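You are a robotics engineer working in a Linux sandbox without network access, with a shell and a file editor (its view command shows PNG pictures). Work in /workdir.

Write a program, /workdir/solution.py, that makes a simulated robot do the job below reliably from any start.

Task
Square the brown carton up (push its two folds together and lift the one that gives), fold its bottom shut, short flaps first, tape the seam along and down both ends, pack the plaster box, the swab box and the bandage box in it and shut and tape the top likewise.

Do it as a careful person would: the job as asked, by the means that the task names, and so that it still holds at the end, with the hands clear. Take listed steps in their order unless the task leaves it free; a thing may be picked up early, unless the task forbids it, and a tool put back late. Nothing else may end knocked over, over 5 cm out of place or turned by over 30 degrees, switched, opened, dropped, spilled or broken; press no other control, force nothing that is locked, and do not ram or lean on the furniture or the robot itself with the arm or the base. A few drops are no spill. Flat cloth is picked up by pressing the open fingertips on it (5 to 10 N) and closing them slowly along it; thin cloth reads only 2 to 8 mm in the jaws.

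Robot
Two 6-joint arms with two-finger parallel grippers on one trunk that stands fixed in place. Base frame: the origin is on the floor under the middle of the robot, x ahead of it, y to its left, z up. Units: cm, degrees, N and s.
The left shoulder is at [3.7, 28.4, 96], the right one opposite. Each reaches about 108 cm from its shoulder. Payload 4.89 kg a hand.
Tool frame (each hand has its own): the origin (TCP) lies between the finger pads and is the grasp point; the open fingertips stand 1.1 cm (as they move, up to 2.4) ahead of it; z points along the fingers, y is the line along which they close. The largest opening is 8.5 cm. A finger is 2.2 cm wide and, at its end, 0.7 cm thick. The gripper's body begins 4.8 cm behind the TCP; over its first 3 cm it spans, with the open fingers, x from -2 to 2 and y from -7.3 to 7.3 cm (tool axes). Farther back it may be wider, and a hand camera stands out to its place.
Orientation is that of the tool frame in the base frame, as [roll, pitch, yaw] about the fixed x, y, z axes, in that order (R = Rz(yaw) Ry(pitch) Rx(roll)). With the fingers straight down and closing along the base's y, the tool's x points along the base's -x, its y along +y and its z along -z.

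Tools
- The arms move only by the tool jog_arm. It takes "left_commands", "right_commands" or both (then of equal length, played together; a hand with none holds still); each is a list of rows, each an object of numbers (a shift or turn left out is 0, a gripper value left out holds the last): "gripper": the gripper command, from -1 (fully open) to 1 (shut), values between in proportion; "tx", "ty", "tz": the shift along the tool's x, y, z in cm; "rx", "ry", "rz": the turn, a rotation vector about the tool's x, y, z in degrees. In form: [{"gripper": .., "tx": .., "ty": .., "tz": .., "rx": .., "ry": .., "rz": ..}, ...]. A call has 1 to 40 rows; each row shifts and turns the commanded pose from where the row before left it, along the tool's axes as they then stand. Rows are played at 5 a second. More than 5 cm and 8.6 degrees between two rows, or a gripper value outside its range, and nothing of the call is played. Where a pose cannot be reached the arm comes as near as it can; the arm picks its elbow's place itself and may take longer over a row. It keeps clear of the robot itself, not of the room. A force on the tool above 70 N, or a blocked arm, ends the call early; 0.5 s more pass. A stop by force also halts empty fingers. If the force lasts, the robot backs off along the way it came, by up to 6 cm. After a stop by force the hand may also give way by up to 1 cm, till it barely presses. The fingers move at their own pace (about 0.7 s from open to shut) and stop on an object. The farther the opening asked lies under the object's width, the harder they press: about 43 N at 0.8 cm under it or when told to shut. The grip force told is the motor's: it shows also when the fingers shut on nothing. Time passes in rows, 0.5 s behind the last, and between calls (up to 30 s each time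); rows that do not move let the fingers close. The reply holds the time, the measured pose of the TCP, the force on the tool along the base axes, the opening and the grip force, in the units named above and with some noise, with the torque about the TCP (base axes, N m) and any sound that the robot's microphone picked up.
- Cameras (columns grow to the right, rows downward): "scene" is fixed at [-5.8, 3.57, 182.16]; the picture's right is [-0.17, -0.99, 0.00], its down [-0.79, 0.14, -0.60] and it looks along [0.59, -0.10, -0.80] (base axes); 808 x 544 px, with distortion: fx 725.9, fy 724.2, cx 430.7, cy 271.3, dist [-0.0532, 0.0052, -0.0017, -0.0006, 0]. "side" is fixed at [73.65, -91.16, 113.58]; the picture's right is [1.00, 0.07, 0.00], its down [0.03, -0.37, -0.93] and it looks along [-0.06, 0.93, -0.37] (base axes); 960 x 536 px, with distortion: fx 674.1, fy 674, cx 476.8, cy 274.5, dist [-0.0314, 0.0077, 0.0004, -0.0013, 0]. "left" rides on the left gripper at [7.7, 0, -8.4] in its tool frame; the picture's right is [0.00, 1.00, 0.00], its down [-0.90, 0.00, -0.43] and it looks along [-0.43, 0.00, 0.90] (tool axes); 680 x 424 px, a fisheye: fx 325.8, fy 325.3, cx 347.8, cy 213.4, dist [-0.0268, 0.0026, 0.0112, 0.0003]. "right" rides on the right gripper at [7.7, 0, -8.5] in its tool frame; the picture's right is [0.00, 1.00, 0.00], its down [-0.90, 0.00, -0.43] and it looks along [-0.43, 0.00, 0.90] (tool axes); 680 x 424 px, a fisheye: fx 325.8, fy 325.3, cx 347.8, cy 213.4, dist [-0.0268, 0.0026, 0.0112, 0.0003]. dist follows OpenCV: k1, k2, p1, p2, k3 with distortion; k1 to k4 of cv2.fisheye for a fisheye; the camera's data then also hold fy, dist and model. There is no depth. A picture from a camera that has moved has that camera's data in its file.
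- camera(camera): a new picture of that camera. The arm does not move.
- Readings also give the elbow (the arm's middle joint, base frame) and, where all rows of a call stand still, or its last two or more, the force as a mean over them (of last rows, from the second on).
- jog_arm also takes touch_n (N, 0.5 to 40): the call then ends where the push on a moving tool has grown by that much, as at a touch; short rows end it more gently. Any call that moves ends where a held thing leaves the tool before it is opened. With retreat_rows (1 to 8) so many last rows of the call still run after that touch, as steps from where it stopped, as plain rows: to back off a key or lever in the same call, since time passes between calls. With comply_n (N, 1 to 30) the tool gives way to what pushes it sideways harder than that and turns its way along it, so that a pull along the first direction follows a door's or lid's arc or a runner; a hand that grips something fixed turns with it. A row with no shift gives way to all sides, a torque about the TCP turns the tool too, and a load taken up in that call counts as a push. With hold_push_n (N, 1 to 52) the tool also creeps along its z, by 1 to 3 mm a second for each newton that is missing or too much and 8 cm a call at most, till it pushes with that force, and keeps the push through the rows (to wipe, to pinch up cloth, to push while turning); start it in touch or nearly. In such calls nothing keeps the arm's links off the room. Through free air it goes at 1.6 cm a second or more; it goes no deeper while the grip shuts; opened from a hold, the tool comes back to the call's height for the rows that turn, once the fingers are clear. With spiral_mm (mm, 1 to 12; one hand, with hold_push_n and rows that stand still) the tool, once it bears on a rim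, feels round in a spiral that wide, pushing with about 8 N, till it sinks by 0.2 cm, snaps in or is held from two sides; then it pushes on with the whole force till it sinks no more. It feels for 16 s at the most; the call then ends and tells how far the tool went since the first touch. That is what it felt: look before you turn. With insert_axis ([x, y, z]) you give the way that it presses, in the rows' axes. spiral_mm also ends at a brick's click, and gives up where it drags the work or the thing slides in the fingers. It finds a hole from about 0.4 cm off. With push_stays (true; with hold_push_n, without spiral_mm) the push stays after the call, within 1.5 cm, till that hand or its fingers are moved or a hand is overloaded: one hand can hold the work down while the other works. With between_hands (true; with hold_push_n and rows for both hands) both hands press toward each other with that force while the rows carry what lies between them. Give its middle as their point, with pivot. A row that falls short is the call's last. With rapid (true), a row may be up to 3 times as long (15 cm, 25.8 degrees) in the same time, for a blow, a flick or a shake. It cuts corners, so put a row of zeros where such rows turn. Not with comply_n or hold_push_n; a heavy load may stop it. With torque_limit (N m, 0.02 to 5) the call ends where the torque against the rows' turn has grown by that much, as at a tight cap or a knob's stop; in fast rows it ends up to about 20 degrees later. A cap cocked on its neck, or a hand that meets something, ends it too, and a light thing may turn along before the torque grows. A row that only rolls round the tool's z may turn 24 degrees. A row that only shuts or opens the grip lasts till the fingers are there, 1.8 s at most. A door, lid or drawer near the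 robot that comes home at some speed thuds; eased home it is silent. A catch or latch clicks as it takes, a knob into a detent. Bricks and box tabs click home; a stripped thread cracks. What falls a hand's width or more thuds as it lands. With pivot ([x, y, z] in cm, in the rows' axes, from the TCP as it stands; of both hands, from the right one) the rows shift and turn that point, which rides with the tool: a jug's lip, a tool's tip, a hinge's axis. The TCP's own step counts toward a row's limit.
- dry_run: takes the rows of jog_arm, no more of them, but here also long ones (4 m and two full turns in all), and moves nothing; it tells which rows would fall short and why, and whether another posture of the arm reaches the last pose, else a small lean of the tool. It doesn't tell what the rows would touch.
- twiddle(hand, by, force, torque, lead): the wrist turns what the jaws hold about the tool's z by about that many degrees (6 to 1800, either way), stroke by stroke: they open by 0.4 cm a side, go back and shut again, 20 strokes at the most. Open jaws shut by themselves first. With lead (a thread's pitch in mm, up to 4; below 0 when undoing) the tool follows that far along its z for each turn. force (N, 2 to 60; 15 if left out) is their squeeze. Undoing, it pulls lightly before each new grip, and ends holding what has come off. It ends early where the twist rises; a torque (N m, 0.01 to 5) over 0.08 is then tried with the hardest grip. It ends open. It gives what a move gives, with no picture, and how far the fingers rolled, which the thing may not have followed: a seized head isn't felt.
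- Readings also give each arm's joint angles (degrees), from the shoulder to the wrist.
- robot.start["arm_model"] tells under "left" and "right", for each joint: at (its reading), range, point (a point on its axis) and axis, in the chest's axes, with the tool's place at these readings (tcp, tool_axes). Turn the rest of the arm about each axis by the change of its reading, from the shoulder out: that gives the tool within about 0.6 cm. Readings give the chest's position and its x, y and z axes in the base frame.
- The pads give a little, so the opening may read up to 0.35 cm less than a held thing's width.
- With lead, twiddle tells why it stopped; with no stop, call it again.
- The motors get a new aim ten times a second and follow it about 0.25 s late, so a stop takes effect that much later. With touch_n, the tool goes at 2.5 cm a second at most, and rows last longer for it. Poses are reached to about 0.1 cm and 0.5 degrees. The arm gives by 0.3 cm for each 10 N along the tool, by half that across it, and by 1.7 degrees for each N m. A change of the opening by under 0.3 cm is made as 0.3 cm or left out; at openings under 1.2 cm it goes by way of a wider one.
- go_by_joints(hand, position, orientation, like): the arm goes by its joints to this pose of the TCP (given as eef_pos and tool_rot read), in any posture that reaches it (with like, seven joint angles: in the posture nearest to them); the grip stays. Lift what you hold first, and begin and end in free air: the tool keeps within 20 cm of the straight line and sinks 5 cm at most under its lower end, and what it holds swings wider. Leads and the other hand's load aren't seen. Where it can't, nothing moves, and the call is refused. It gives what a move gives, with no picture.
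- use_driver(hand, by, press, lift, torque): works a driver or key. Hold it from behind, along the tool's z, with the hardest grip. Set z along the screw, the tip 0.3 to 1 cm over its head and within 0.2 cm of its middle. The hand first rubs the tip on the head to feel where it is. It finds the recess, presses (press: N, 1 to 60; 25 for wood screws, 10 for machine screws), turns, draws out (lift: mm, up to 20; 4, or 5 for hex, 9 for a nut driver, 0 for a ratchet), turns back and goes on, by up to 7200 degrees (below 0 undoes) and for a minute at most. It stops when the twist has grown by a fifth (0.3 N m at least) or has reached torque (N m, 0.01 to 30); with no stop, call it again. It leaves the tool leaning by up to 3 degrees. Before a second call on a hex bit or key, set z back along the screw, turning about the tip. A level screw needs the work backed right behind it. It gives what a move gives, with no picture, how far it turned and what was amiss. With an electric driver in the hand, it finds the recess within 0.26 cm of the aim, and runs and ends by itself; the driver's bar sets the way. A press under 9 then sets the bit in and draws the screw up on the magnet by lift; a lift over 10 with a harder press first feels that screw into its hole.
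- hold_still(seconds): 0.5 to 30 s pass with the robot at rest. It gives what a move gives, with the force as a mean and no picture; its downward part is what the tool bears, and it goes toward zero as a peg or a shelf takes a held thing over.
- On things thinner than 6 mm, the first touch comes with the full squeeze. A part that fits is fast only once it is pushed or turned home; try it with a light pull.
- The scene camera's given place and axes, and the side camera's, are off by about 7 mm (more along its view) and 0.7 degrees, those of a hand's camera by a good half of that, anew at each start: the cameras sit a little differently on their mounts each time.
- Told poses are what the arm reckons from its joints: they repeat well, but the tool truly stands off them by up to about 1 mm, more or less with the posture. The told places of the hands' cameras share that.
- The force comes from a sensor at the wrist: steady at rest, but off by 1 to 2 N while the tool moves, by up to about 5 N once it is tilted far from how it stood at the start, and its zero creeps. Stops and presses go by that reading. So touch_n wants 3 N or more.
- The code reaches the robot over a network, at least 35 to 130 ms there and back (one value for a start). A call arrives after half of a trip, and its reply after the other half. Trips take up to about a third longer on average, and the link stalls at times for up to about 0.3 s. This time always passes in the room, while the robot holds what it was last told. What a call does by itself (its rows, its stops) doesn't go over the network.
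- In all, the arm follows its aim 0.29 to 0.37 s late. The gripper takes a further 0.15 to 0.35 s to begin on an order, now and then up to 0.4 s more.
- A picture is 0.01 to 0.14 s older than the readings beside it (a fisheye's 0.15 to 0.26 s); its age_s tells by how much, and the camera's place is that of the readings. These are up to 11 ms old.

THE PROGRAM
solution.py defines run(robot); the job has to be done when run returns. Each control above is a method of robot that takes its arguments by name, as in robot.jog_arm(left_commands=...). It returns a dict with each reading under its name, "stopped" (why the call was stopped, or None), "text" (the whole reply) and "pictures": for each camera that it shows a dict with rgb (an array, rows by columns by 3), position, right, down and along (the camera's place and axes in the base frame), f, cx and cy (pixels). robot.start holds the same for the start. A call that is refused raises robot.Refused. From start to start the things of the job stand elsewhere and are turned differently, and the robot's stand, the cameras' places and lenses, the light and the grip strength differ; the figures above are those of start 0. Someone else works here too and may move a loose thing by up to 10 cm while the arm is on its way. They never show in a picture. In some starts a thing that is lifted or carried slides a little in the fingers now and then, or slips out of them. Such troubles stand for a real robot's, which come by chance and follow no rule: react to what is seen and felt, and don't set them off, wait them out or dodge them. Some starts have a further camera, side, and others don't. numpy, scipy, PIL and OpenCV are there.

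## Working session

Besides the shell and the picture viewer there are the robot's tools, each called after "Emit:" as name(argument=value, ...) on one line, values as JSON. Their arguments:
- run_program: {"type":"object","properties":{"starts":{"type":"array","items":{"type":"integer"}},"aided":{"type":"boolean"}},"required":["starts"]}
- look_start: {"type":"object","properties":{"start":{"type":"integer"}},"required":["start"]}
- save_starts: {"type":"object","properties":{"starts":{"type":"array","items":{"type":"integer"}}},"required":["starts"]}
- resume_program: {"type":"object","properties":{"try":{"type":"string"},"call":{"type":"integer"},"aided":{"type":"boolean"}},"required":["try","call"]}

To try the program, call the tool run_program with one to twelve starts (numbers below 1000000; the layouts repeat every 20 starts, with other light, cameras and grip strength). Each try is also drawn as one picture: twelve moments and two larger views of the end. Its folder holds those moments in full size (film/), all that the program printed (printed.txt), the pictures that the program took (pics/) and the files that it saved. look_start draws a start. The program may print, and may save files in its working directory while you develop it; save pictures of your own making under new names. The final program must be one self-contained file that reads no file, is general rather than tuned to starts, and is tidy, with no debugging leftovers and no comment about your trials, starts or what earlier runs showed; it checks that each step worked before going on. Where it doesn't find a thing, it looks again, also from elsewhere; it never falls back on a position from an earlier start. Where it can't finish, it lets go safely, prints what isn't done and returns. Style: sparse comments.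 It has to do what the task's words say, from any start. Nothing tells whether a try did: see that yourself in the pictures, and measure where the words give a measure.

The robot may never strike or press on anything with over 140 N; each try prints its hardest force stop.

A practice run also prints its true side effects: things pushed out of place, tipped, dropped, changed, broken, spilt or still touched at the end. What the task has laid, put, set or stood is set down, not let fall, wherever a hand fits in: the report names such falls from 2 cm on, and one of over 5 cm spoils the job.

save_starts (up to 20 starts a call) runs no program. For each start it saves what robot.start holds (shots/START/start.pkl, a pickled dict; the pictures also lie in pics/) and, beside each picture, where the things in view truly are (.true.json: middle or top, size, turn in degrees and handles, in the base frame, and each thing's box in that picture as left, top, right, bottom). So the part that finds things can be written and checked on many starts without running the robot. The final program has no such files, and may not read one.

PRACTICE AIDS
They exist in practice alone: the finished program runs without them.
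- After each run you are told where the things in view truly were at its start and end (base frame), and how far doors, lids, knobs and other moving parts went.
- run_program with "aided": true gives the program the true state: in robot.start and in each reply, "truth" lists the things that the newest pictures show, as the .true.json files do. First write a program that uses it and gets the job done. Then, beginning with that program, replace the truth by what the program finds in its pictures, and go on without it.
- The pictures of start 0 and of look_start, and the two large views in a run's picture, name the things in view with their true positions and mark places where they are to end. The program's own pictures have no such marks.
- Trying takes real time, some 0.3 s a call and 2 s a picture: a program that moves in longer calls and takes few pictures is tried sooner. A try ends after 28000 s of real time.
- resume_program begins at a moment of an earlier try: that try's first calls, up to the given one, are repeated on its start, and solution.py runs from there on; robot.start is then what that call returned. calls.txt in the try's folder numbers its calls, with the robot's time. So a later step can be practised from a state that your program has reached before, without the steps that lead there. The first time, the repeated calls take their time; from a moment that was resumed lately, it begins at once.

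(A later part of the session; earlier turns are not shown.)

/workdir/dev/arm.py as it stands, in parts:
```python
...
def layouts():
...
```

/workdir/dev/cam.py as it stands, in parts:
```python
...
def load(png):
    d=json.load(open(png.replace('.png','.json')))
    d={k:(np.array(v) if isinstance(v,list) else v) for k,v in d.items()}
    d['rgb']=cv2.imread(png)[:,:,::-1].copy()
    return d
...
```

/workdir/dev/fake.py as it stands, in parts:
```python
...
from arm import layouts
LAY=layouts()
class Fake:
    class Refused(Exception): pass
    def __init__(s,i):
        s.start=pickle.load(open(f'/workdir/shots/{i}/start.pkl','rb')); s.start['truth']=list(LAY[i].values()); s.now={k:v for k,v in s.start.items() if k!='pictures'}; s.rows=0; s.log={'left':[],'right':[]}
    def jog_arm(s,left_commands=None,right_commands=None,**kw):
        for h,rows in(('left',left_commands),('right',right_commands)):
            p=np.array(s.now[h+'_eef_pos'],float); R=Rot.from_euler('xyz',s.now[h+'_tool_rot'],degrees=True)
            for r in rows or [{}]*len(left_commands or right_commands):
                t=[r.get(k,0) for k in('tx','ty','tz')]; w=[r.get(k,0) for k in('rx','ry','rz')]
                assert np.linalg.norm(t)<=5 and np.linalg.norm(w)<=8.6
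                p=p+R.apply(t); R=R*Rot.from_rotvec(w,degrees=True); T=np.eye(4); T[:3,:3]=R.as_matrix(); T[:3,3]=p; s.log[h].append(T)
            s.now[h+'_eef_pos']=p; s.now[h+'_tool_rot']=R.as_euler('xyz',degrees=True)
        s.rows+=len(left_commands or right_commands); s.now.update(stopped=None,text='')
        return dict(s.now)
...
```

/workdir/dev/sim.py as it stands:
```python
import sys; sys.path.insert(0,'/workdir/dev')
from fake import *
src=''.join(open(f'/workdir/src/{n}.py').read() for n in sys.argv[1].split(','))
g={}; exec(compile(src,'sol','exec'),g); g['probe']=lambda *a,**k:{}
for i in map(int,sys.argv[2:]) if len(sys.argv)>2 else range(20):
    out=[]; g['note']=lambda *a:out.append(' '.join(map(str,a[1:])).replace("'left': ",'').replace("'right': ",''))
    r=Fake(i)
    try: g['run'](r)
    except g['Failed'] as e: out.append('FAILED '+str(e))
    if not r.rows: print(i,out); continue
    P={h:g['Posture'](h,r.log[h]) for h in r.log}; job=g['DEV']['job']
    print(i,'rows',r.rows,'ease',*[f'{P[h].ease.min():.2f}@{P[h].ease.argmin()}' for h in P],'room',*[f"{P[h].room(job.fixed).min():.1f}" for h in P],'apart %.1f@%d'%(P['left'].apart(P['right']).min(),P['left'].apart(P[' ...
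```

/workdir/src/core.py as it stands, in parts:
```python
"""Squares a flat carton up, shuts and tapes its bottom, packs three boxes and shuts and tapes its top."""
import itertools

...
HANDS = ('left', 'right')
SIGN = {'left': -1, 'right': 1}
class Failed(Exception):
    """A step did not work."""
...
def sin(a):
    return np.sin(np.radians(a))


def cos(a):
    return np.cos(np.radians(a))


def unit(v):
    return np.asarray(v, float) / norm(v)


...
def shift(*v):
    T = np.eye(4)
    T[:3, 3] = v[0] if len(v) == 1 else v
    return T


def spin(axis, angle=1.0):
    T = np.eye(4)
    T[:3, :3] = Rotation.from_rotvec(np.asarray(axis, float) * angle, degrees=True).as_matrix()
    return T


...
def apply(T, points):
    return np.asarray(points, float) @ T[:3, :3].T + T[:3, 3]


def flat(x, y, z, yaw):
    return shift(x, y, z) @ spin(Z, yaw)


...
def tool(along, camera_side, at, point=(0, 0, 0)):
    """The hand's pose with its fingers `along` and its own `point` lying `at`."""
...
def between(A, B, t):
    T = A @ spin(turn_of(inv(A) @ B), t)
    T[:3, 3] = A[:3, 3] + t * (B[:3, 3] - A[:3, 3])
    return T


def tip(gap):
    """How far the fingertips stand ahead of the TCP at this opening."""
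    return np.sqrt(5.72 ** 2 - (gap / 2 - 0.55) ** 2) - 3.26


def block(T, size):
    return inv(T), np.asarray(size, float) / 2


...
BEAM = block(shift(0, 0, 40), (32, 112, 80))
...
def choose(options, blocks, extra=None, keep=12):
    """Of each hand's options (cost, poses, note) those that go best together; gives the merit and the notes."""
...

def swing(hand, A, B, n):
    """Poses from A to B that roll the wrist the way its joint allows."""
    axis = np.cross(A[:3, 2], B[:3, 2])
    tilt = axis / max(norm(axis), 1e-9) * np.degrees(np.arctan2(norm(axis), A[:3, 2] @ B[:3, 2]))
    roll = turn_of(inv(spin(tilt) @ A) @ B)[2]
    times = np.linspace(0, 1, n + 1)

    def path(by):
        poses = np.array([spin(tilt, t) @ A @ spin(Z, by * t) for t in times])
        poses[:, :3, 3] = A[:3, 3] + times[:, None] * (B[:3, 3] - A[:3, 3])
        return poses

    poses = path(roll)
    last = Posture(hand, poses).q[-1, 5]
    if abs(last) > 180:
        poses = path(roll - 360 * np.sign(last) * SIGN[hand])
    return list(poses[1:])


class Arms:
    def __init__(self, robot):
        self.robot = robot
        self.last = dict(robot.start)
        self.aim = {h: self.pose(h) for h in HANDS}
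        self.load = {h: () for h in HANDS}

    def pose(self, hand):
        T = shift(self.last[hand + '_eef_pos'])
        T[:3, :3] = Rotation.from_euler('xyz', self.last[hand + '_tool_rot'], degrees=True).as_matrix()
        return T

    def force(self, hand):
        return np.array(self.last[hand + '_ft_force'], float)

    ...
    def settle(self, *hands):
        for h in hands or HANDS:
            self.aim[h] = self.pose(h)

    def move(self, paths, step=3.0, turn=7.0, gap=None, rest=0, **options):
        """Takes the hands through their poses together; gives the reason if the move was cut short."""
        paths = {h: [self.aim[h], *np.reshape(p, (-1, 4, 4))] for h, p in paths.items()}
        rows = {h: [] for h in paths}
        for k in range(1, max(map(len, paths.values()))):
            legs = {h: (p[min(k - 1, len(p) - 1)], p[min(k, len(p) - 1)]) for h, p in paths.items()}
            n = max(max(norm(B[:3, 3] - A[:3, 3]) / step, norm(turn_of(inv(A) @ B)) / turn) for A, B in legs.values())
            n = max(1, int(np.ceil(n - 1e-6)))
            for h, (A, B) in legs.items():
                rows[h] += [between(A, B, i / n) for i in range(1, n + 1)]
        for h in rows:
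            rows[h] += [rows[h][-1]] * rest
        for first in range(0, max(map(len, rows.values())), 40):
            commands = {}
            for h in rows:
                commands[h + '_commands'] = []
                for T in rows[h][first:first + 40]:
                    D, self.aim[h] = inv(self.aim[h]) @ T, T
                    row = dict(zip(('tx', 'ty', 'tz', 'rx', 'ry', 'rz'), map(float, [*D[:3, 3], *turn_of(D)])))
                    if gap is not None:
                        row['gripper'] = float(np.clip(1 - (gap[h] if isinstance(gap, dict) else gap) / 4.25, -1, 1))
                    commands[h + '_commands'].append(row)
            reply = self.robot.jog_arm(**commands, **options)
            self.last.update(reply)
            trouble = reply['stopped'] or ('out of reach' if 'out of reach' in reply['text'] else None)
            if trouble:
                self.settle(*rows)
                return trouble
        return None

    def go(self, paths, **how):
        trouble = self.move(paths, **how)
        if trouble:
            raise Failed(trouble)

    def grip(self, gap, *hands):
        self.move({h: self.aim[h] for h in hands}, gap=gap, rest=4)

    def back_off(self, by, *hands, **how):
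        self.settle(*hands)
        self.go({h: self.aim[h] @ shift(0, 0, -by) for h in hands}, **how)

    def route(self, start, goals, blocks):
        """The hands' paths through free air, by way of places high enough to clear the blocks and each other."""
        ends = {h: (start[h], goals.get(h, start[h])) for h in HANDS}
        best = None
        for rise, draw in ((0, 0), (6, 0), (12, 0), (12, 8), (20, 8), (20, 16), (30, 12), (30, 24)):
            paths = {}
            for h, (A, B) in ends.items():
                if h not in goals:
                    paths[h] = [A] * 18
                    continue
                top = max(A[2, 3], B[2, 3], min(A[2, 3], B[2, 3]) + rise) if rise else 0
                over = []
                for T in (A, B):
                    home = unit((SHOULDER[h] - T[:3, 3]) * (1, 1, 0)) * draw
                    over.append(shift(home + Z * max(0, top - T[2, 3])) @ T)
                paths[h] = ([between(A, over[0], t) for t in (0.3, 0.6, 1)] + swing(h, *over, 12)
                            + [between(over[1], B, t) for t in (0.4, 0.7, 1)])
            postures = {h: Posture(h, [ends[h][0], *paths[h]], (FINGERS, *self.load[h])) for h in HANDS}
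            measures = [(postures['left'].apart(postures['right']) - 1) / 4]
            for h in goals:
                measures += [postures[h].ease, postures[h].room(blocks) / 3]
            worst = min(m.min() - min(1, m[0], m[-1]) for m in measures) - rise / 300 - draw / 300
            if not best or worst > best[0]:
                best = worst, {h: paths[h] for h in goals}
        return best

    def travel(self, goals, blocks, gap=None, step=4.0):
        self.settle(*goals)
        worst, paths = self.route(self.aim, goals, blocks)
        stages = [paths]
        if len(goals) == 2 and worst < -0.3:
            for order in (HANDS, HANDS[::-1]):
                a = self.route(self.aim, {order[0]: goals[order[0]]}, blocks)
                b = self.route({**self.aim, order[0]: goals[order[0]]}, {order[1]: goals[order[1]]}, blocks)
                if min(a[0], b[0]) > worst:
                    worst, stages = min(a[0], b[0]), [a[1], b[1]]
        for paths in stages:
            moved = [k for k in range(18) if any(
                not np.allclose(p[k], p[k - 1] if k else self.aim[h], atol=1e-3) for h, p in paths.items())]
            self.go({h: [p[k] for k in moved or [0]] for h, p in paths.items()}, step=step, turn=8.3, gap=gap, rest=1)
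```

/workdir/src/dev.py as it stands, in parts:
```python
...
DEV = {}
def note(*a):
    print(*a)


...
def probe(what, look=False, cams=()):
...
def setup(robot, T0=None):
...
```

```bash
cd /workdir && cp src/steps.py dev/steps_old.py && python3 - <<'EOF'
s=open('src/core.py').read()
s=s.replace('''def tip(gap):''','''def leaning(x, y=0):
    """The way of fingers that point down from a hand leaning by these angles toward x and y."""
    return -unit([np.tan(np.radians(x)), np.tan(np.radians(y)), 1])


def press(along, camera_side, points, at, normal):
    """The hand's pose with the foremost of its `points` lying `at` a face with this normal."""
    R = tool(along, camera_side, (0, 0, 0))
    points = apply(R, points)
    depth = points @ normal
    weights = np.exp((depth.min() - depth) / 0.3)
    point = weights @ points / weights.sum()
    return shift(at - point + normal * (point @ normal - depth.min())) @ R


def fingertips(gap, sides=(-1, 1)):
    return [(x, s * (gap / 2 + y), tip(gap)) for x in (-1.1, 1.1) for y in (0, 0.7) for s in sides]


def tip(gap):''')
open('src/core.py','w').write(s)
EOF
cat > src/steps.py <<'EOF'


# ---------------------------------------------------------------- the job

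LONG, SHORT, DEEP, FLAP, BOARD = 22.0, 15.0, 9.6, 7.5, 0.35
TALL = DEEP / 2 + FLAP
ROLLER = shift(14.2, -5.05, 0)
HELD = inv(ROLLER) @ tool((sin(30), 0, -cos(30)), -X, (-6, -1.71, 0.2))
GUN_BALLS = np.array([(0, 0, 1.5, 1.6), (0, 0, -1.5, 1.6), (-4, 3, 0, 3), (-10.75, 6, 0, 5.4),
                      (-19, 3.3, 0, 2.2), (-23, 3.3, 0, 2.2), (-27.5, 3.3, 0, 2.2)])
GUN_BALLS[:, :3] = apply(inv(HELD), GUN_BALLS[:, :3])


def up(by, T):
    return shift(0, 0, by) @ T


def on_flap(outward, angle, radius, clear=0.0, inner=False):
    """A point on a flap that is folded in by this angle, and its normal, seen from the middle of the opening."""
    hinge = LONG / 2 * outward - BOARD * Z if outward[0] else SHORT / 2 * outward
    along, face = cos(angle) * Z - sin(angle) * outward, sin(angle) * Z + cos(angle) * outward
    if inner:
        return hinge + radius * along - clear * face, -face
    return hinge + radius * along + (BOARD + clear) * face, face


class Job:
    def __init__(self, robot):
        self.arms = Arms(robot)
        self.fixed = [BEAM]
        self.loose = {}

    def blocks(self, *but):
        return self.fixed + [b for name, b in self.loose.items() if name not in but]

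    def plan(self, what, paths, but=(), more=(), extra=None):
        """Picks for each hand the best of the paths that its function gives; a hand without one stays where it is."""
        options = {}
        for hand, (path, *choices) in paths.items():
            options[hand] = [(sum(c.index(v) for c, v in zip(choices, how)) / 100, path(*how), how)
                             for how in itertools.product(*choices)]
        n = len(options[hand][0][1])
        for hand in set(HANDS) - set(options):
            options[hand] = [(0, [self.arms.pose(hand)] * n, None)]
        merit, picks = choose(options, self.blocks('carton', *but) + list(more), extra or self.arms.load, keep=20)
        note('plan', what, round(merit, 2), picks)
        if merit < -0.2:
            raise Failed('no way for the arms to ' + what)
        return {h: paths[h][0](*picks[h]) for h in paths}

    def travel(self, goals, **how):
        self.arms.travel(goals, self.blocks(), **how)

    def follow(self, paths, first, last=None, **how):
        self.arms.go({h: p[first:last] for h, p in paths.items()}, **how)

    def square(self, F):
        """Pushes the flat carton's folds together and lifts the right one; F lies under its lower long wall."""
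        arc = ((0, -1.5, 0), (0, 0, 0), (0, 0.8, 0), (8, 0.8, 0), (15, 0.7, 0), (25, 0.4, 0), (35, 0.2, 0),
               (47, 0.2, 0), (60, 0.2, 0), (70, 0.1, 0), (80, 0, 0), (86, 0, 0.1), (92, 0, 0.15), (98, 0, 0.15),
               (85, 0, 0), (70, 0, 0), (55, 0, 0), (44, 0, 0), (36, -1, -1))

        def left():
            poses = []
            for angle, squeeze, _ in arc:
                lean = np.interp(angle, (50, 86, 98), (8, 24, 30))
                at = (-11 + min(squeeze, 0) - np.interp(angle, (50, 86), (0, 0.25)), 0, max(BOARD, 2.2 * sin(lean) + 0.05))
                poses.append(F @ tool(leaning(-lean), -X, at, (-1.1, 0, tip(5))))
            return [up(6, poses[0]), *poses, up(8, poses[-1])]

        def right(side, toward):
            poses = []
            for angle, squeeze, sink in arc:
                lean, angle = np.interp(angle, (30, 100), (18, 40)), max(angle, 2)
                at = (11 - squeeze + (SHORT - sink) * cos(angle), 0, BOARD + (SHORT - sink) * sin(angle))
                corner = (-1.1 * side, 0.7 * side * np.sign(toward), tip(0))
                poses.append(F @ shift(at) @ spin(X, toward) @ tool(leaning(lean), side * X, (0, 0, 0), corner))
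            return [up(6, poses[0]), *poses, poses[-1] @ shift(0, 0, -4)]

        paths = self.plan('square the carton', {'left': (left,), 'right': (right, (-1, 1), (0, 15, 25, 35))})
        self.travel({h: p[0] for h, p in paths.items()}, gap={'left': 5, 'right': 0})
        self.follow(paths, 1, 2, step=1.5, rest=1)
        self.follow(paths, 2, 4, step=0.3, rest=2)
        probe('pushed')
        self.follow(paths, 4, 15, step=1, rest=3)
        probe('raised')
        self.follow(paths, 15, step=2)
        self.loose['carton'] = block(F @ shift(5.5, 0, 5), (34, 24.6, 10))

    def stand_tube(self, F, angle, place):
        """Takes the lying tube by its short flaps, creases its corners well past square and stands it bottom up."""
        start = F @ shift(7.5 * cos(angle), 0, BOARD + 7.5 * sin(angle))
        high = place @ shift(0, -2, 16.5)
        states = [(start, angle), (up(4, start), angle), (between(start, high, 0.6), 75), (high, 90)]
        states += [(high @ spin(X, -t), 90) for t in (15, 30, 45)]
        states += [(high @ spin(X, -45), a) for a in (100, 110, 120, 131, 120, 110, 100, 90)]
        states += [(high @ spin(X, -t), 90) for t in (60, 75, 90)] + [(place @ shift(0, 0, TALL + 0.3) @ spin(X, -90), 90)]

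        def path(s, side, tilt, offset):
            poses = []
            for T, a in states:
                wall = np.array([cos(a), 0, sin(a)])
                at = s * (11 * X + BOARD / 2 * np.cross(Y, wall)) - 10.1 * Y + offset * wall
                poses.append(T @ tool(cos(tilt) * Y - sin(tilt) * wall, side * wall, at))
            return [poses[0] @ shift(0, 0, -8), *poses, poses[-1] @ shift(0, 0, -6)]

        paths = self.plan('stand the tube up', {
            h: (partial(path, SIGN[h]), (1, -1), (20, 10, 30, 0, 40, -10, 50), (0, 3.5, -3.5)) for h in HANDS})
        self.travel({h: p[0] for h, p in paths.items()}, gap=6)
        self.follow(paths, 1, 2, step=1.5, rest=1)
        self.arms.grip(0, *HANDS)
        probe('pinched')
        self.follow(paths, 2, 12, step=2, turn=5, rest=3)
        probe('overbent')
        self.follow(paths, 12, -1, step=2, turn=5, rest=2)
        probe('down')
        self.arms.grip(3, *HANDS)
        self.follow(paths, -1, step=2)
        self.loose['carton'] = block(place @ shift(0, 0, TALL), (23, 16, 2 * TALL))

    def shut(self, C, splay=0):
        """Folds the short flaps, then the long ones, and leaves the left hand holding them down."""
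        def short_left(side, back, lean):
            finger = fingertips(8.5, [-side])
            poses = [C @ press(leaning(-lean, back), side * Y, finger, *np.add(on_flap(-X, *f), [3.2 * Y, 0 * Y]))
                     for f in ((0, 5.8, 2), (0, 5.8), (15, 5.8), (30, 5.8), (45, 6), (55, 6.2), (62, 6.4), (76, 6.4),
                               (92 + 1.4 * lean, 6.4))]
            return [up(5, poses[0]), *poses, poses[-1]]

        def short_right(side, lean, front):
            poses = [C @ press(leaning(lean, -front), side * X, fingertips(0), *np.add(on_flap(X, *f), [3.2 * Y, 0 * Y]))
                     for f in ((0, 5.8, 2), (0, 5.8), (15, 5.8), (32, 5.6), (52, 5), (72, 4), (88, 3.2), (92, 3.2),
                               (92, 3.2))]
            return [up(5, poses[0]), *poses, C @ shift(5, 0, 10) @ inv(C) @ poses[-1]]

        paths = self.plan('fold the short flaps', {'left': (short_left, (1, -1), (0, 10, 20), (0, 5)),
                                                   'right': (short_right, (1, -1), (35, 45, 25), (0, 15, 25))})
        self.travel({h: p[0] for h, p in paths.items()}, gap={'left': 8.5, 'right': 0})
        self.follow(paths, 1, -1, step=1.2, rest=1)
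        self.follow(paths, -1, step=2.5)
        probe('short flaps', True)

        def front(side, lean, aside):
            arc = [(-splay, 5.8, 2), (-splay, 5.8), (-splay / 2, 5.8), (10, 5.8), (25, 5.8), (40, 5.5), (55, 5), (70, 4.3),
                   (82, 3.8), (90, 3.5, -0.35)]
            poses = [C @ press(leaning(aside, -lean), side * Y, fingertips(0),
                               *np.add(on_flap(-Y, *f), [np.interp(f[0], (40, 85), (1, 3.5)) * X, 0 * X])) for f in arc]
            return [up(5, poses[0]), *poses]

        paths = self.plan('fold the front flap', {'right': (front, (-1, 1), (35, 45, 25), (10, 25, 0))})
        self.travel({'right': paths['right'][0]})
        self.follow(paths, 1, step=1.2, rest=1)
        probe('front flap', True)

        def back(side, lean):
            arc = [(-splay, 5.5, 2), (-splay, 5.5), (-splay / 2, 5.5), (10, 5.5), (25, 5.3), (40, 5), (55, 4.5), (70, 3.8),
                   (82, 3.2), (90, 2.9, -0.9)]
            poses = [C @ press(leaning(-lean), side * X, fingertips(8.5, [-side]), *np.add(on_flap(Y, *f), [-4.5 * X, 0 * X]))
                     for f in arc]
            return [up(5, poses[0]), *poses]

        self.arms.go({'left': up(9.5, self.arms.aim['left'])}, step=2.5)
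        paths = self.plan('fold the back flap', {'left': (back, (-1, 1), (35, 45, 25))})
        self.travel({'left': paths['left'][0]})
        self.follow(paths, 1, step=1.2, rest=1)
        self.arms.back_off(7, 'right')
        probe('shut', True)
        self.loose['carton'] = block(C @ shift(0, 0, -10), (23, 16, 20.7))

    def tape(self, C, G):
        """Runs the gun up the right end, along the seam and down the left end, and cuts the tape."""
        arms = self.arms

        def gun(u, z, angle):
            return C @ shift(u, 0, z) @ spin(X, 90) @ spin(Z, angle) @ HELD

        def roller():
            return apply(inv(C), (arms.pose('right') @ inv(HELD))[:3, 3])

        def roll(goal, **how):
            axis = -between(arms.aim['right'], goal, 0.5)[2, :3]
            arms.go({'right': goal}, hold_push_n=8, insert_axis=axis.tolist(), **how)

        grasp = G @ ROLLER @ HELD
        above = up(3, grasp @ shift(0, 0, -8))
        self.plan('take the gun', {'right': (lambda: [above, grasp],)}, ['red tape gun'])
        self.travel({'right': above}, gap=5)
        arms.go({'right': grasp}, step=2, rest=1)
        arms.grip(0, 'right')
        arms.settle('right')
        arms.go({'right': up(5, grasp)})
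        probe('gun')
        arms.load['right'] = (GUN_BALLS,)
        place = self.loose.pop('red tape gun')
        self.travel({'right': gun(15.5, -4.6, -80)})
        arms.move({'right': gun(10.5, -4.6, -80)}, step=0.4, touch_n=3)
        wall = roller()[0]
        arms.go({'right': gun(wall - 0.9, -4.6, -80)}, step=0.3, rest=2)
        probe(f'wall {wall:.2f} {roller()}')
        arms.go({'right': [gun(wall - 0.9, 1.9, -80), gun(wall - 1.3, 2.1, -80)]}, step=0.8)
        probe(f'over {roller()}')
        roll(arms.aim['right'], rest=7)
        top = roller()[2]
        probe(f'top {roller()}')
        arms.settle('right')
        roll(gun(wall - 5.5, top, -80), step=0.8)
        probe(f'begun {roller()}')

        lifted = up(4, arms.pose('left'))

        def brace(side, lean, u, aside):
            T = C @ press(leaning(0, lean), side * Y, fingertips(8.5), np.array([u, 5.8, BOARD - 0.7]), Z)
            T = shift(T[:3, 3]) @ spin(Z, aside) @ shift(-T[:3, 3]) @ T
            return [lifted, *swing('left', lifted, up(4, T), 4), *[T] * 9]

        run = [gun(7, 1.6, -80)] * 5 + [gun(u, 1.6, -65 - u) for u in (4, 0, -4, -8, -11)]
        run += [gun(-13, 1, -42), gun(-12.5, -6, -42), gun(-17, -6, -54), gun(-17, 5, -54)]
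        path = self.plan('hold the carton from behind', {'left': (brace, (1, -1), (40, 35, 45), (-3, -5), (0, 10)),
                                                         'right': (lambda: run,)})['left']
        arms.settle('left')
        arms.go({'left': path[:5]})
        arms.go({'left': path[5]}, step=1.2, rest=1)
        arms.settle('right')
        roll(gun(wall - 23.6, top, -55), step=1)
        probe(f'edge {roller()}')
        top = roller()[2]
        arms.settle('right')
        arms.go({'right': [gun(wall - 24, top + 0.3, -42), gun(wall - 25.6, top, -42), gun(wall - 25.6, top - 1.4, -42)]},
                step=0.8, turn=5)
        arms.move({'right': gun(wall - 22, top - 1.4, -42)}, step=0.3, touch_n=3)
        far = roller()[0]
        arms.go({'right': gun(far + 0.8, top - 1.4, -42)}, step=0.3, rest=2)
        probe(f'far {far:.2f} {roller()}')
        arms.go({'right': gun(far + 0.8, top - 7.8, -42)}, step=0.7, rest=1)
        probe(f'down {roller()}')
        arms.go({'right': gun(far + 0.8, top - 7.8, -53)}, turn=3, rest=1)
        probe(f'cut {roller()}')
        arms.settle('right')
        arms.go({'right': [gun(far - 4, top - 7.8, -53), gun(far - 4, top + 4, -53)]}, step=2.5)
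        self.travel({'right': up(5, grasp)})
        arms.go({'right': up(0.1, grasp)}, step=1.2, rest=1)
        arms.grip(5, 'right')
        arms.load['right'] = ()
        self.loose['red tape gun'] = place
        arms.settle()
        arms.go({'right': above, 'left': up(6, arms.aim['left'])})
        probe('taped', True)

    def quarter_turn(self, K, height, place):
        """Takes the carton between both hands by its end walls and tips it away; K is the middle of its walls."""
        end = up(height + 0.1, place)
        top = max(K[2, 3], end[2, 3]) + 4 - K[2, 3]
        states = [K] + [up(top + K[2, 3] - T[2, 3], T) @ spin(X, -90 * t)
                        for t in np.linspace(0, 1, 7) for T in [between(K, end, t)]] + [end @ spin(X, -90)]

        def path(s, lean, start, side):
            along = -s * sin(lean) * X + cos(lean) * (sin(start) * Y - cos(start) * Z)
            grasp = [press(along, side * s * X, fingertips(5), s * (LONG / 2 + BOARD + clear) * X + 0.8 * (Z - Y), s * X)
                     for clear in (4, 0)]
            return [up(4, K @ grasp[0]), K @ grasp[0], *[T @ grasp[1] for T in states], states[-1] @ grasp[0],
                    up(4, states[-1] @ grasp[0])]

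        paths = self.plan('turn the carton over', {
            h: (partial(path, SIGN[h]), (45, 35, 55, 28), (70, 60, 80, 50, 90), (1,)) for h in HANDS})
        self.travel({h: p[0] for h, p in paths.items()}, gap=5)
        self.follow(paths, 1, 2, step=2)
        free = {h: self.arms.force(h) for h in HANDS}
        self.follow(paths, 2, 3, step=1, rest=1)
        squeeze = 0
        for _ in range(6):
            push = np.mean([SIGN[h] * (self.arms.force(h) - free[h]) @ K[:3, 0] for h in HANDS])
            note('push', squeeze, push)
            if push > 7:
                break
            squeeze += np.clip((10 - push) / 45, 0.08, 0.25)
            self.arms.go({h: shift(-SIGN[h] * squeeze * K[:3, 0]) @ p[2] for h, p in paths.items()}, rest=2)
        for h, p in paths.items():
            p[2:-2] = [shift(-SIGN[h] * squeeze * T[:3, 0]) @ pose for T, pose in zip(states, p[2:-2])]
        self.follow(paths, 3, -3, step=2, turn=5)
        self.follow(paths, -3, -2, step=1.2, rest=1)
        probe('turned')
        self.follow(paths, -2, step=1.5)

    def turn_over(self, P, place):
        self.quarter_turn(up(TALL, P), SHORT / 2 + BOARD, place)
        self.loose['carton'] = block(place @ shift(0, -FLAP / 2, 7.85), (23, DEEP + FLAP, 15.7))
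        probe('lying', True)
        self.quarter_turn(up(SHORT / 2 + BOARD, place), DEEP / 2 + BOARD, place)
        self.loose['carton'] = block(up(8.7, place), (23, 16, 17.4))
        probe('upright', True)

    def splay(self, C):
        """Bends the long flaps outward, to make room for the hand."""
        def path(s, side, lean, outward):
            arc = [(0, 5.8, 2.5), (0, 5.8), (-15, 5.8), (-30, 5.8), (-45, 5.8), (-55, 5.8), (-35, 5.8, 0.5), (-15, 5.8, 1)]
            poses = [C @ press(leaning(s * lean, -s * outward), side * s * X, fingertips(0), *on_flap(-s * Y, *f, inner=True))
                     for f in arc]
            return [up(4, poses[0]), *poses, up(5, poses[-1])]

        ends = [block(C @ shift(s * 11.2, 0, 3.5), (0.4, 14.4, 7.5)) for s in (-1, 1)]
        paths = self.plan('open the flaps out', {
            h: (partial(path, SIGN[h]), (-1, 1), (30, 40, 20), (0, -10)) for h in HANDS}, more=ends)
        self.travel({h: p[0] for h, p in paths.items()}, gap=0)
        self.follow(paths, 1, 7, step=1.2, rest=4)
        self.follow(paths, 7, step=2)
        self.loose['carton'] = block(C @ shift(0, 0, -1.5), (23, 23, 18))
        probe('splayed', True)

    def pack(self, name, I, size, C, u, floor):
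        """Sets a small box, which lies at I, lengthwise into the carton."""
        arms = self.arms
        goal = C @ shift(u, 0, floor + size[2] / 2)
        outline = np.array([(9.8, 0, -8.5), (9.8, 0, -12), (-5.6, 0, -8.5), (-5.6, 0, -12.5), (-3.8, 0, -16), (3.8, 0, -16)])

        def grasp(side, lean, offset):
            return press(leaning(lean), side * X, fingertips(size[1]), np.array([offset, 0, 1.2 - size[2] / 2]), Z)

        def fits(how):
            points = apply(inv(C) @ goal @ grasp(*how), outline)
            return np.abs(points[points[:, 2] < FLAP + 1, 0]).max() < LONG / 2 - 0.9

        def path(how, flip):
            source, T = I @ spin(Z, flip) @ grasp(*how), goal @ grasp(*how)
            over = up(FLAP + 3 - floor, T)
            return [up(7, source), source, up(over[2, 3] - source[2, 3], source), over, up(1, T), T]

        inward = -np.sign(u)
        hows = [how for how in itertools.product((inward, -inward), (0, -10, 10, -20, 20), (0, inward, 2 * inward)) if fits(how)]
        poses = self.plan('pack the ' + name, {'left': (path, hows, (0, 180))}, [name])['left']
        self.travel({'left': poses[0]}, gap=size[1] + 1.8)
        arms.go({'left': poses[1]}, step=2, rest=1)
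        arms.grip(size[1] - 0.6, 'left')
        probe('gripped')
        del self.loose[name]
        arms.go({'left': poses[2]})
        self.travel({'left': poses[3]})
        arms.go({'left': poses[4]}, step=2, rest=1)
        probe('inside')
        arms.move({'left': up(-0.6, poses[5])}, step=0.2, touch_n=3)
        probe(f'set {(arms.pose("left") - poses[5])[2, 3]:.2f}')
        arms.grip(size[1] + 1, 'left')
        arms.go({'left': poses[3]}, step=2.5)
        probe('packed', True)

    def park(self, hand, P):
        self.travel({hand: P @ tool(leaning(SIGN[hand] * 10, -15), -Y, (SIGN[hand] * 27, -8, 30))})
EOF
sed -i 's/^import itertools$/import itertools\nfrom functools import partial/' src/core.py
python3 - <<'EOF'
s=open('/workdir/src/core.py').read()
old=s[s.index("            reply = self.robot.jog_arm(**commands, **options)"):s.index("    def go(self")]
print(old)
EOF
```

```text
            reply = self.robot.jog_arm(**commands, **options)
            self.last.update(reply)
            trouble = reply['stopped'] or ('out of reach' if 'out of reach' in reply['text'] else None)
            if trouble:
                self.settle(*rows)
                return trouble
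        return None
```

```bash
cd /workdir && python3 - <<'EOF'
s=open('src/core.py').read()
s=s.replace('''                self.settle(*rows)
                return trouble
        return None
''','''                self.settle(*rows)
                if 'left the tool' in trouble and not self.holding & set(rows):
                    row = first + int(re.search(r'row (\\d+)', trouble).group(1)) - 1
                    return self.move({h: r[row:] or r[-1:] for h, r in rows.items()}, step, turn, gap, **options)
                return trouble
        return None
''').replace("import itertools\n","import itertools\nimport re\n").replace("        self.load = {h: () for h in HANDS}\n","        self.load = {h: () for h in HANDS}\n        self.holding = set()\n")
s=s.replace('''    def back_off(self''','''    def take(self, gap, *hands):
        self.grip(gap, *hands)
        self.holding |= set(hands)

    def release(self, gap, *hands):
        self.holding -= set(hands)
        self.load.update({h: () for h in hands})
        self.grip(gap, *hands)

    def back_off(self''')
s=s.replace("        for paths in stages:\n","        note('route', round(worst, 2)) if worst < -0.25 else None\n        for paths in stages:\n")
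open('src/core.py','w').write(s)
s=open('src/steps.py').read()
s=s.replace("self.arms.grip(0, *HANDS)","self.arms.take(0, *HANDS)").replace("self.arms.grip(3, *HANDS)","self.arms.release(3, *HANDS)")
s=s.replace("arms.grip(0, 'right')","arms.take(0, 'right')").replace("arms.grip(5, 'right')\n        arms.load['right'] = ()","arms.release(5, 'right')")
s=s.replace("arms.grip(size[1] - 0.6, 'left')","arms.take(size[1] - 0.6, 'left')").replace("arms.grip(size[1] + 1, 'left')","arms.release(size[1] + 1, 'left')")
open('src/steps.py','w').write(s)
EOF
cat > src/t1.py <<'EOF'


def run(robot, du=None, dv=-2, dyaw=0):
    job, F, T = setup(robot)
    job.loose['carton'] = block(F @ shift(7.5, 0, .6), (37, 24.6, 1.2))
    job.square(F)
    P = F @ flat(DEV.get('du', 0), DEV.get('dv', -2), 0, DEV.get('dyaw', 0))
    job.stand_tube(F, 40, P)
    G = flat(*T['red tape gun']['centre'], T['red tape gun']['yaw'])
    job.shut(up(FLAP + DEEP, P))
    job.tape(up(FLAP + DEEP, P), G)
    job.turn_over(P, P)
    C = up(DEEP + BOARD, P)
    job.splay(C)
    job.park('right', P)
    floor = BOARD - DEEP
    for name, u, z in (('plaster box', -5, floor), ('swab box', 5.2, floor), ('bandage box', -5, floor + 3.2)):
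        t = T[name]
        job.pack(name, flat(*t['centre'], t['yaw']), t['size'], C, u, z)
    job.shut(C, 25)
    job.tape(C, G)
EOF
python3 - <<'EOF'
s=open('/workdir/dev/fake.py').read()
s=s.replace("LAY=layouts()","""LAY=layouts()
for i,T in enumerate(LAY):
    if 'red tape gun' not in T:
        c=T['brown carton']; a=np.radians(-45); p=np.array(c['centre'][:2])+41*np.array([np.cos(a),np.sin(a)])+5*np.array([-np.sin(a),np.cos(a)])
        T['red tape gun']={'name':'red tape gun','centre':[*p,74.9],'yaw':45,'size':[30.7,12.5,5.8]}""")
s=s.replace("        s.rows+=","""        if 'touch_n' in kw:
            for h,rows in(('left',left_commands),('right',right_commands)):
                if rows:
                    k=min(len(rows)-1,5); T=s.log[h][-k-1]; s.now[h+'_eef_pos']=T[:3,3]
        s.rows+=""")
open('/workdir/dev/fake.py','w').write(s)
s=open('/workdir/dev/sim.py').read()
s=s.replace("out=[]; g['note']=lambda *a:out.append(' '.join(map(str,a[1:])).replace(\"'left': \",'').replace(\"'right': \",''))",
"out=[]; V=len(sys.argv)==3; g['note']=lambda *a:out.append(' '.join(map(str,a)).replace(\"'left': \",'').replace(\"'right': \",'')) if a[0]=='route' or a[0]=='plan' and (V or a[2]<.5) else None")
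open('/workdir/dev/sim.py','w').write(s)
EOF
time python3 dev/sim.py core,steps,dev,t1 13 | tr '|' '\n'
```

```text
13 rows 1519 ease 0.51@129 -33.65@1395 room 0.7 1.3 apart 4.1@147 
 plan square the carton 0.22 {(), (-1, 0)} 
 plan stand the tube up 0.42 {(1, 10, 0), (1, 30, -3.5)} 
 plan fold the short flaps 1.0 {(1, 10, 5), (1, 45, 15)} 
 plan fold the front flap 1.0 {(-1, 35, 10), None} 
 plan fold the back flap 1.0 {(-1, 35), None} 
 plan take the gun 1.0 {(), None} 
 plan hold the carton from behind 0.28 {(1, 40, -3, 0), ()} 
 plan turn the carton over 0.44 {(45, 70, 1), (28, 70, 1)} 
 plan turn the carton over 0.44 {(45, 60, 1), (28, 70, 1)} 
 plan open the flaps out 1.0 {(1, 30, 0), (1, 30, 0)} 
 plan pack the plaster box 1.0 {((np.int64(-1), 20, np.int64(2)), 0), None} 
 plan pack the swab box 1.0 {((np.float64(-1.0), 0, np.float64(-1.0)), 0), None} 
 plan pack the bandage box 1.0 {((np.int64(-1), 20, np.int64(1)), 180), None} 
 plan fold the short flaps 1.0 {(1, 10, 5), (1, 45, 15)} 
 plan fold the front flap 1.0 {(-1, 35, 10), None} 
 plan fold the back flap 1.0 {(-1, 35), None} 
 plan take the gun 1.0 {(), None} 
 plan hold the carton from behind 0.22 {(1, 40, -3, 10), ()}
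real	0m1.789s
user	0m1.807s
sys	0m0.105s
```

```bash
cd /workdir && cat >> dev/sim.py <<'EOF'
    if V:
        for h in P:
            q=P[h].q; k=np.where(np.abs(np.diff(q,axis=0)).max(1)>14)[0]; print(h,'jumps',[(int(j),q[j].round().astype(int).tolist()) for j in k[:6]],'roll',q[:,5].min().round(),q[:,5].max().round())
            k=np.where(np.abs(q[:,5])>175)[0]
            if len(k): print(k[0],q[k[0]-30:k[0]+10:4].round())
EOF
python3 dev/sim.py core,steps,dev,t1 13 | tail -n +2
```

```text
left jumps [] roll -157.0 -3.0
right jumps [] roll -168.0 508.0
739 [[ -6.  29.  69.  73.  59. -19.]
 [ -8.  26.  75.  78.  54.   6.]
 [-10.  23.  81.  82.  49.  32.]
 [-12.  21.  86.  86.  43.  57.]
 [-14.  19.  91.  91.  38.  82.]
 [-16.  18.  97.  96.  32. 108.]
 [-17.  16. 102. 101.  26. 135.]
 [-19.  16. 107. 108.  21. 162.]
 [-18.  23. 110. 126.  18. 182.]
 [-15.  41. 105. 147.  18. 190.]]
```

```bash
cd /workdir && python3 - <<'EOF'
s=open('src/core.py').read()
s=s.replace('''def swing(hand, A, B, n):
    """Poses from A to B that roll the wrist the way its joint allows."""''','''def swing(hand, A, B, n, before=(), after=()):
    """Poses from A to B, between those before and after, that roll the wrist the way its joint allows."""''')
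s=s.replace('''        return poses

    poses = path(roll)''','''        return [*before, *poses, *after]

    poses = path(roll)''').replace("    return list(poses[1:])\n","    return poses[1:]\n")
s=s.replace('''                paths[h] = ([between(A, over[0], t) for t in (0.3, 0.6, 1)] + swing(h, *over, 12)
                            + [between(over[1], B, t) for t in (0.4, 0.7, 1)])''','''                paths[h] = swing(h, *over, 12, [between(A, over[0], t) for t in (0, 0.3, 0.6)],
                                 [between(over[1], B, t) for t in (0.4, 0.7, 1)])''')
open('src/core.py','w').write(s)
s=open('dev/sim.py').read()
s=s.replace("for i in map(int","import os\ng['DEV'].update({k:float(v) for k,v in (p.split('=') for p in os.environ.get('P','').split())})\nfor i in map(int")
s=s.replace("' | '.join(out))","' | '.join(o if V else o.split('{')[0].replace('plan ','') for o in out))")
open('dev/sim.py','w').write(s)
EOF
time python3 dev/sim.py core,steps,dev,t1
```

```text
0 rows 74 ease 3.77@0 1.24@73 room 4.5 6.9 apart 26.0@59 | square the carton 0.22  | stand the tube up -1.42  | FAILED no way for the arms to stand the tube up
1 rows 1442 ease 1.05@128 0.82@128 room 0.7 3.0 apart 4.5@1143 | square the carton 0.36  | hold the carton from behind 0.22 
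2 rows 1496 ease 0.51@129 0.15@695 room 0.7 1.3 apart 4.1@147 | square the carton 0.31  | stand the tube up 0.42  | hold the carton from behind 0.28  | turn the carton over 0.44  | turn the carton over 0.44  | route -0.28 | hold the carton from behind 0.22 
3 rows 86 ease 2.95@68 0.35@37 room 4.5 3.2 apart 26.0@68 | square the carton 0.24  | stand the tube up -3.68  | FAILED no way for the arms to stand the tube up
4 rows 74 ease 4.48@0 2.70@73 room 4.5 7.5 apart 26.0@59 | square the carton 0.22  | stand the tube up -0.57  | FAILED no way for the arms to stand the tube up
5 rows 74 ease 4.48@56 1.17@73 room 4.5 6.9 apart 26.0@59 | square the carton 0.22  | stand the tube up -1.1  | FAILED no way for the arms to stand the tube up
6 rows 1463 ease 1.04@100 0.27@592 room 0.7 2.4 apart 5.0@227 | turn the carton over 0.27  | turn the carton over 0.27  | hold the carton from behind 0.22 
7 rows 590 ease -0.02@104 0.04@113 room 1.3 1.6 apart 3.2@147 | square the carton 0.22  | stand the tube up -0.02  | hold the carton from behind 0.29  | turn the carton over -0.58  | FAILED no way for the arms to turn the carton over
8 rows 74 ease 4.10@0 0.57@73 room 3.7 6.9 apart 26.0@56 | stand the tube up -2.4  | FAILED no way for the arms to stand the tube up
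9 rows 74 ease 4.34@0 0.31@11 room 4.5 4.0 apart 25.9@56 | square the carton -0.05  | stand the tube up -4.04  | FAILED no way for the arms to stand the tube up
10 rows 1487 ease 0.74@598 0.47@656 room 0.7 2.0 apart 4.7@100 | square the carton 0.22  | route -0.37 | turn the carton over 0.47  | hold the carton from behind 0.22 
11 rows 582 ease 0.05@111 0.06@104 room 0.9 2.2 apart 3.1@149 | stand the tube up 0.05  | hold the carton from behind 0.28  | turn the carton over -0.3  | FAILED no way for the arms to turn the carton over
12 rows 74 ease 3.76@0 1.12@11 room 4.5 5.6 apart 26.0@59 | square the carton 0.32  | stand the tube up -1.54  | FAILED no way for the arms to stand the tube up
13 rows 1469 ease 0.51@129 0.15@695 room 0.7 1.3 apart 4.1@147 | square the carton 0.22  | stand the tube up 0.42  | hold the carton from behind 0.28  | turn the carton over 0.44  | turn the carton over 0.44  | route -0.28 | hold the carton from behind 0.22 
14 rows 74 ease 4.89@0 0.69@73 room -3.9 6.9 apart 26.0@59 | stand the tube up -4.19  | FAILED no way for the arms to stand the tube up
15 rows 74 ease 4.37@59 0.85@73 room 4.5 6.9 apart 26.0@56 | stand the tube up -0.64  | FAILED no way for the arms to stand the tube up
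16 rows 1487 ease 0.67@100 0.01@593 room 0.6 2.0 apart 4.7@105 | square the carton 0.22  | stand the tube up 0.43  | route -0.37 | hold the carton from behind 0.43  | turn the carton over 0.01  | turn the carton over 0.01  | hold the carton from behind 0.22 
17 rows 74 ease 2.99@58 1.21@11 room 1.5 5.6 apart 25.7@2 | square the carton 0.21  | stand the tube up -0.25  | FAILED no way for the arms to stand the tube up
18 rows 74 ease 4.56@56 1.20@11 room 4.5 5.6 apart 26.0@56 | square the carton 0.25  | stand the tube up -0.75  | FAILED no way for the arms to stand the tube up
19 rows 74 ease 4.03@0 0.73@11 room 4.1 5.6 apart 26.0@59 | square the carton 0.3  | stand the tube up -4.67  | FAILED no way for the arms to stand the tube up
real	0m12.172s
user	0m12.207s
sys	0m0.147s
```

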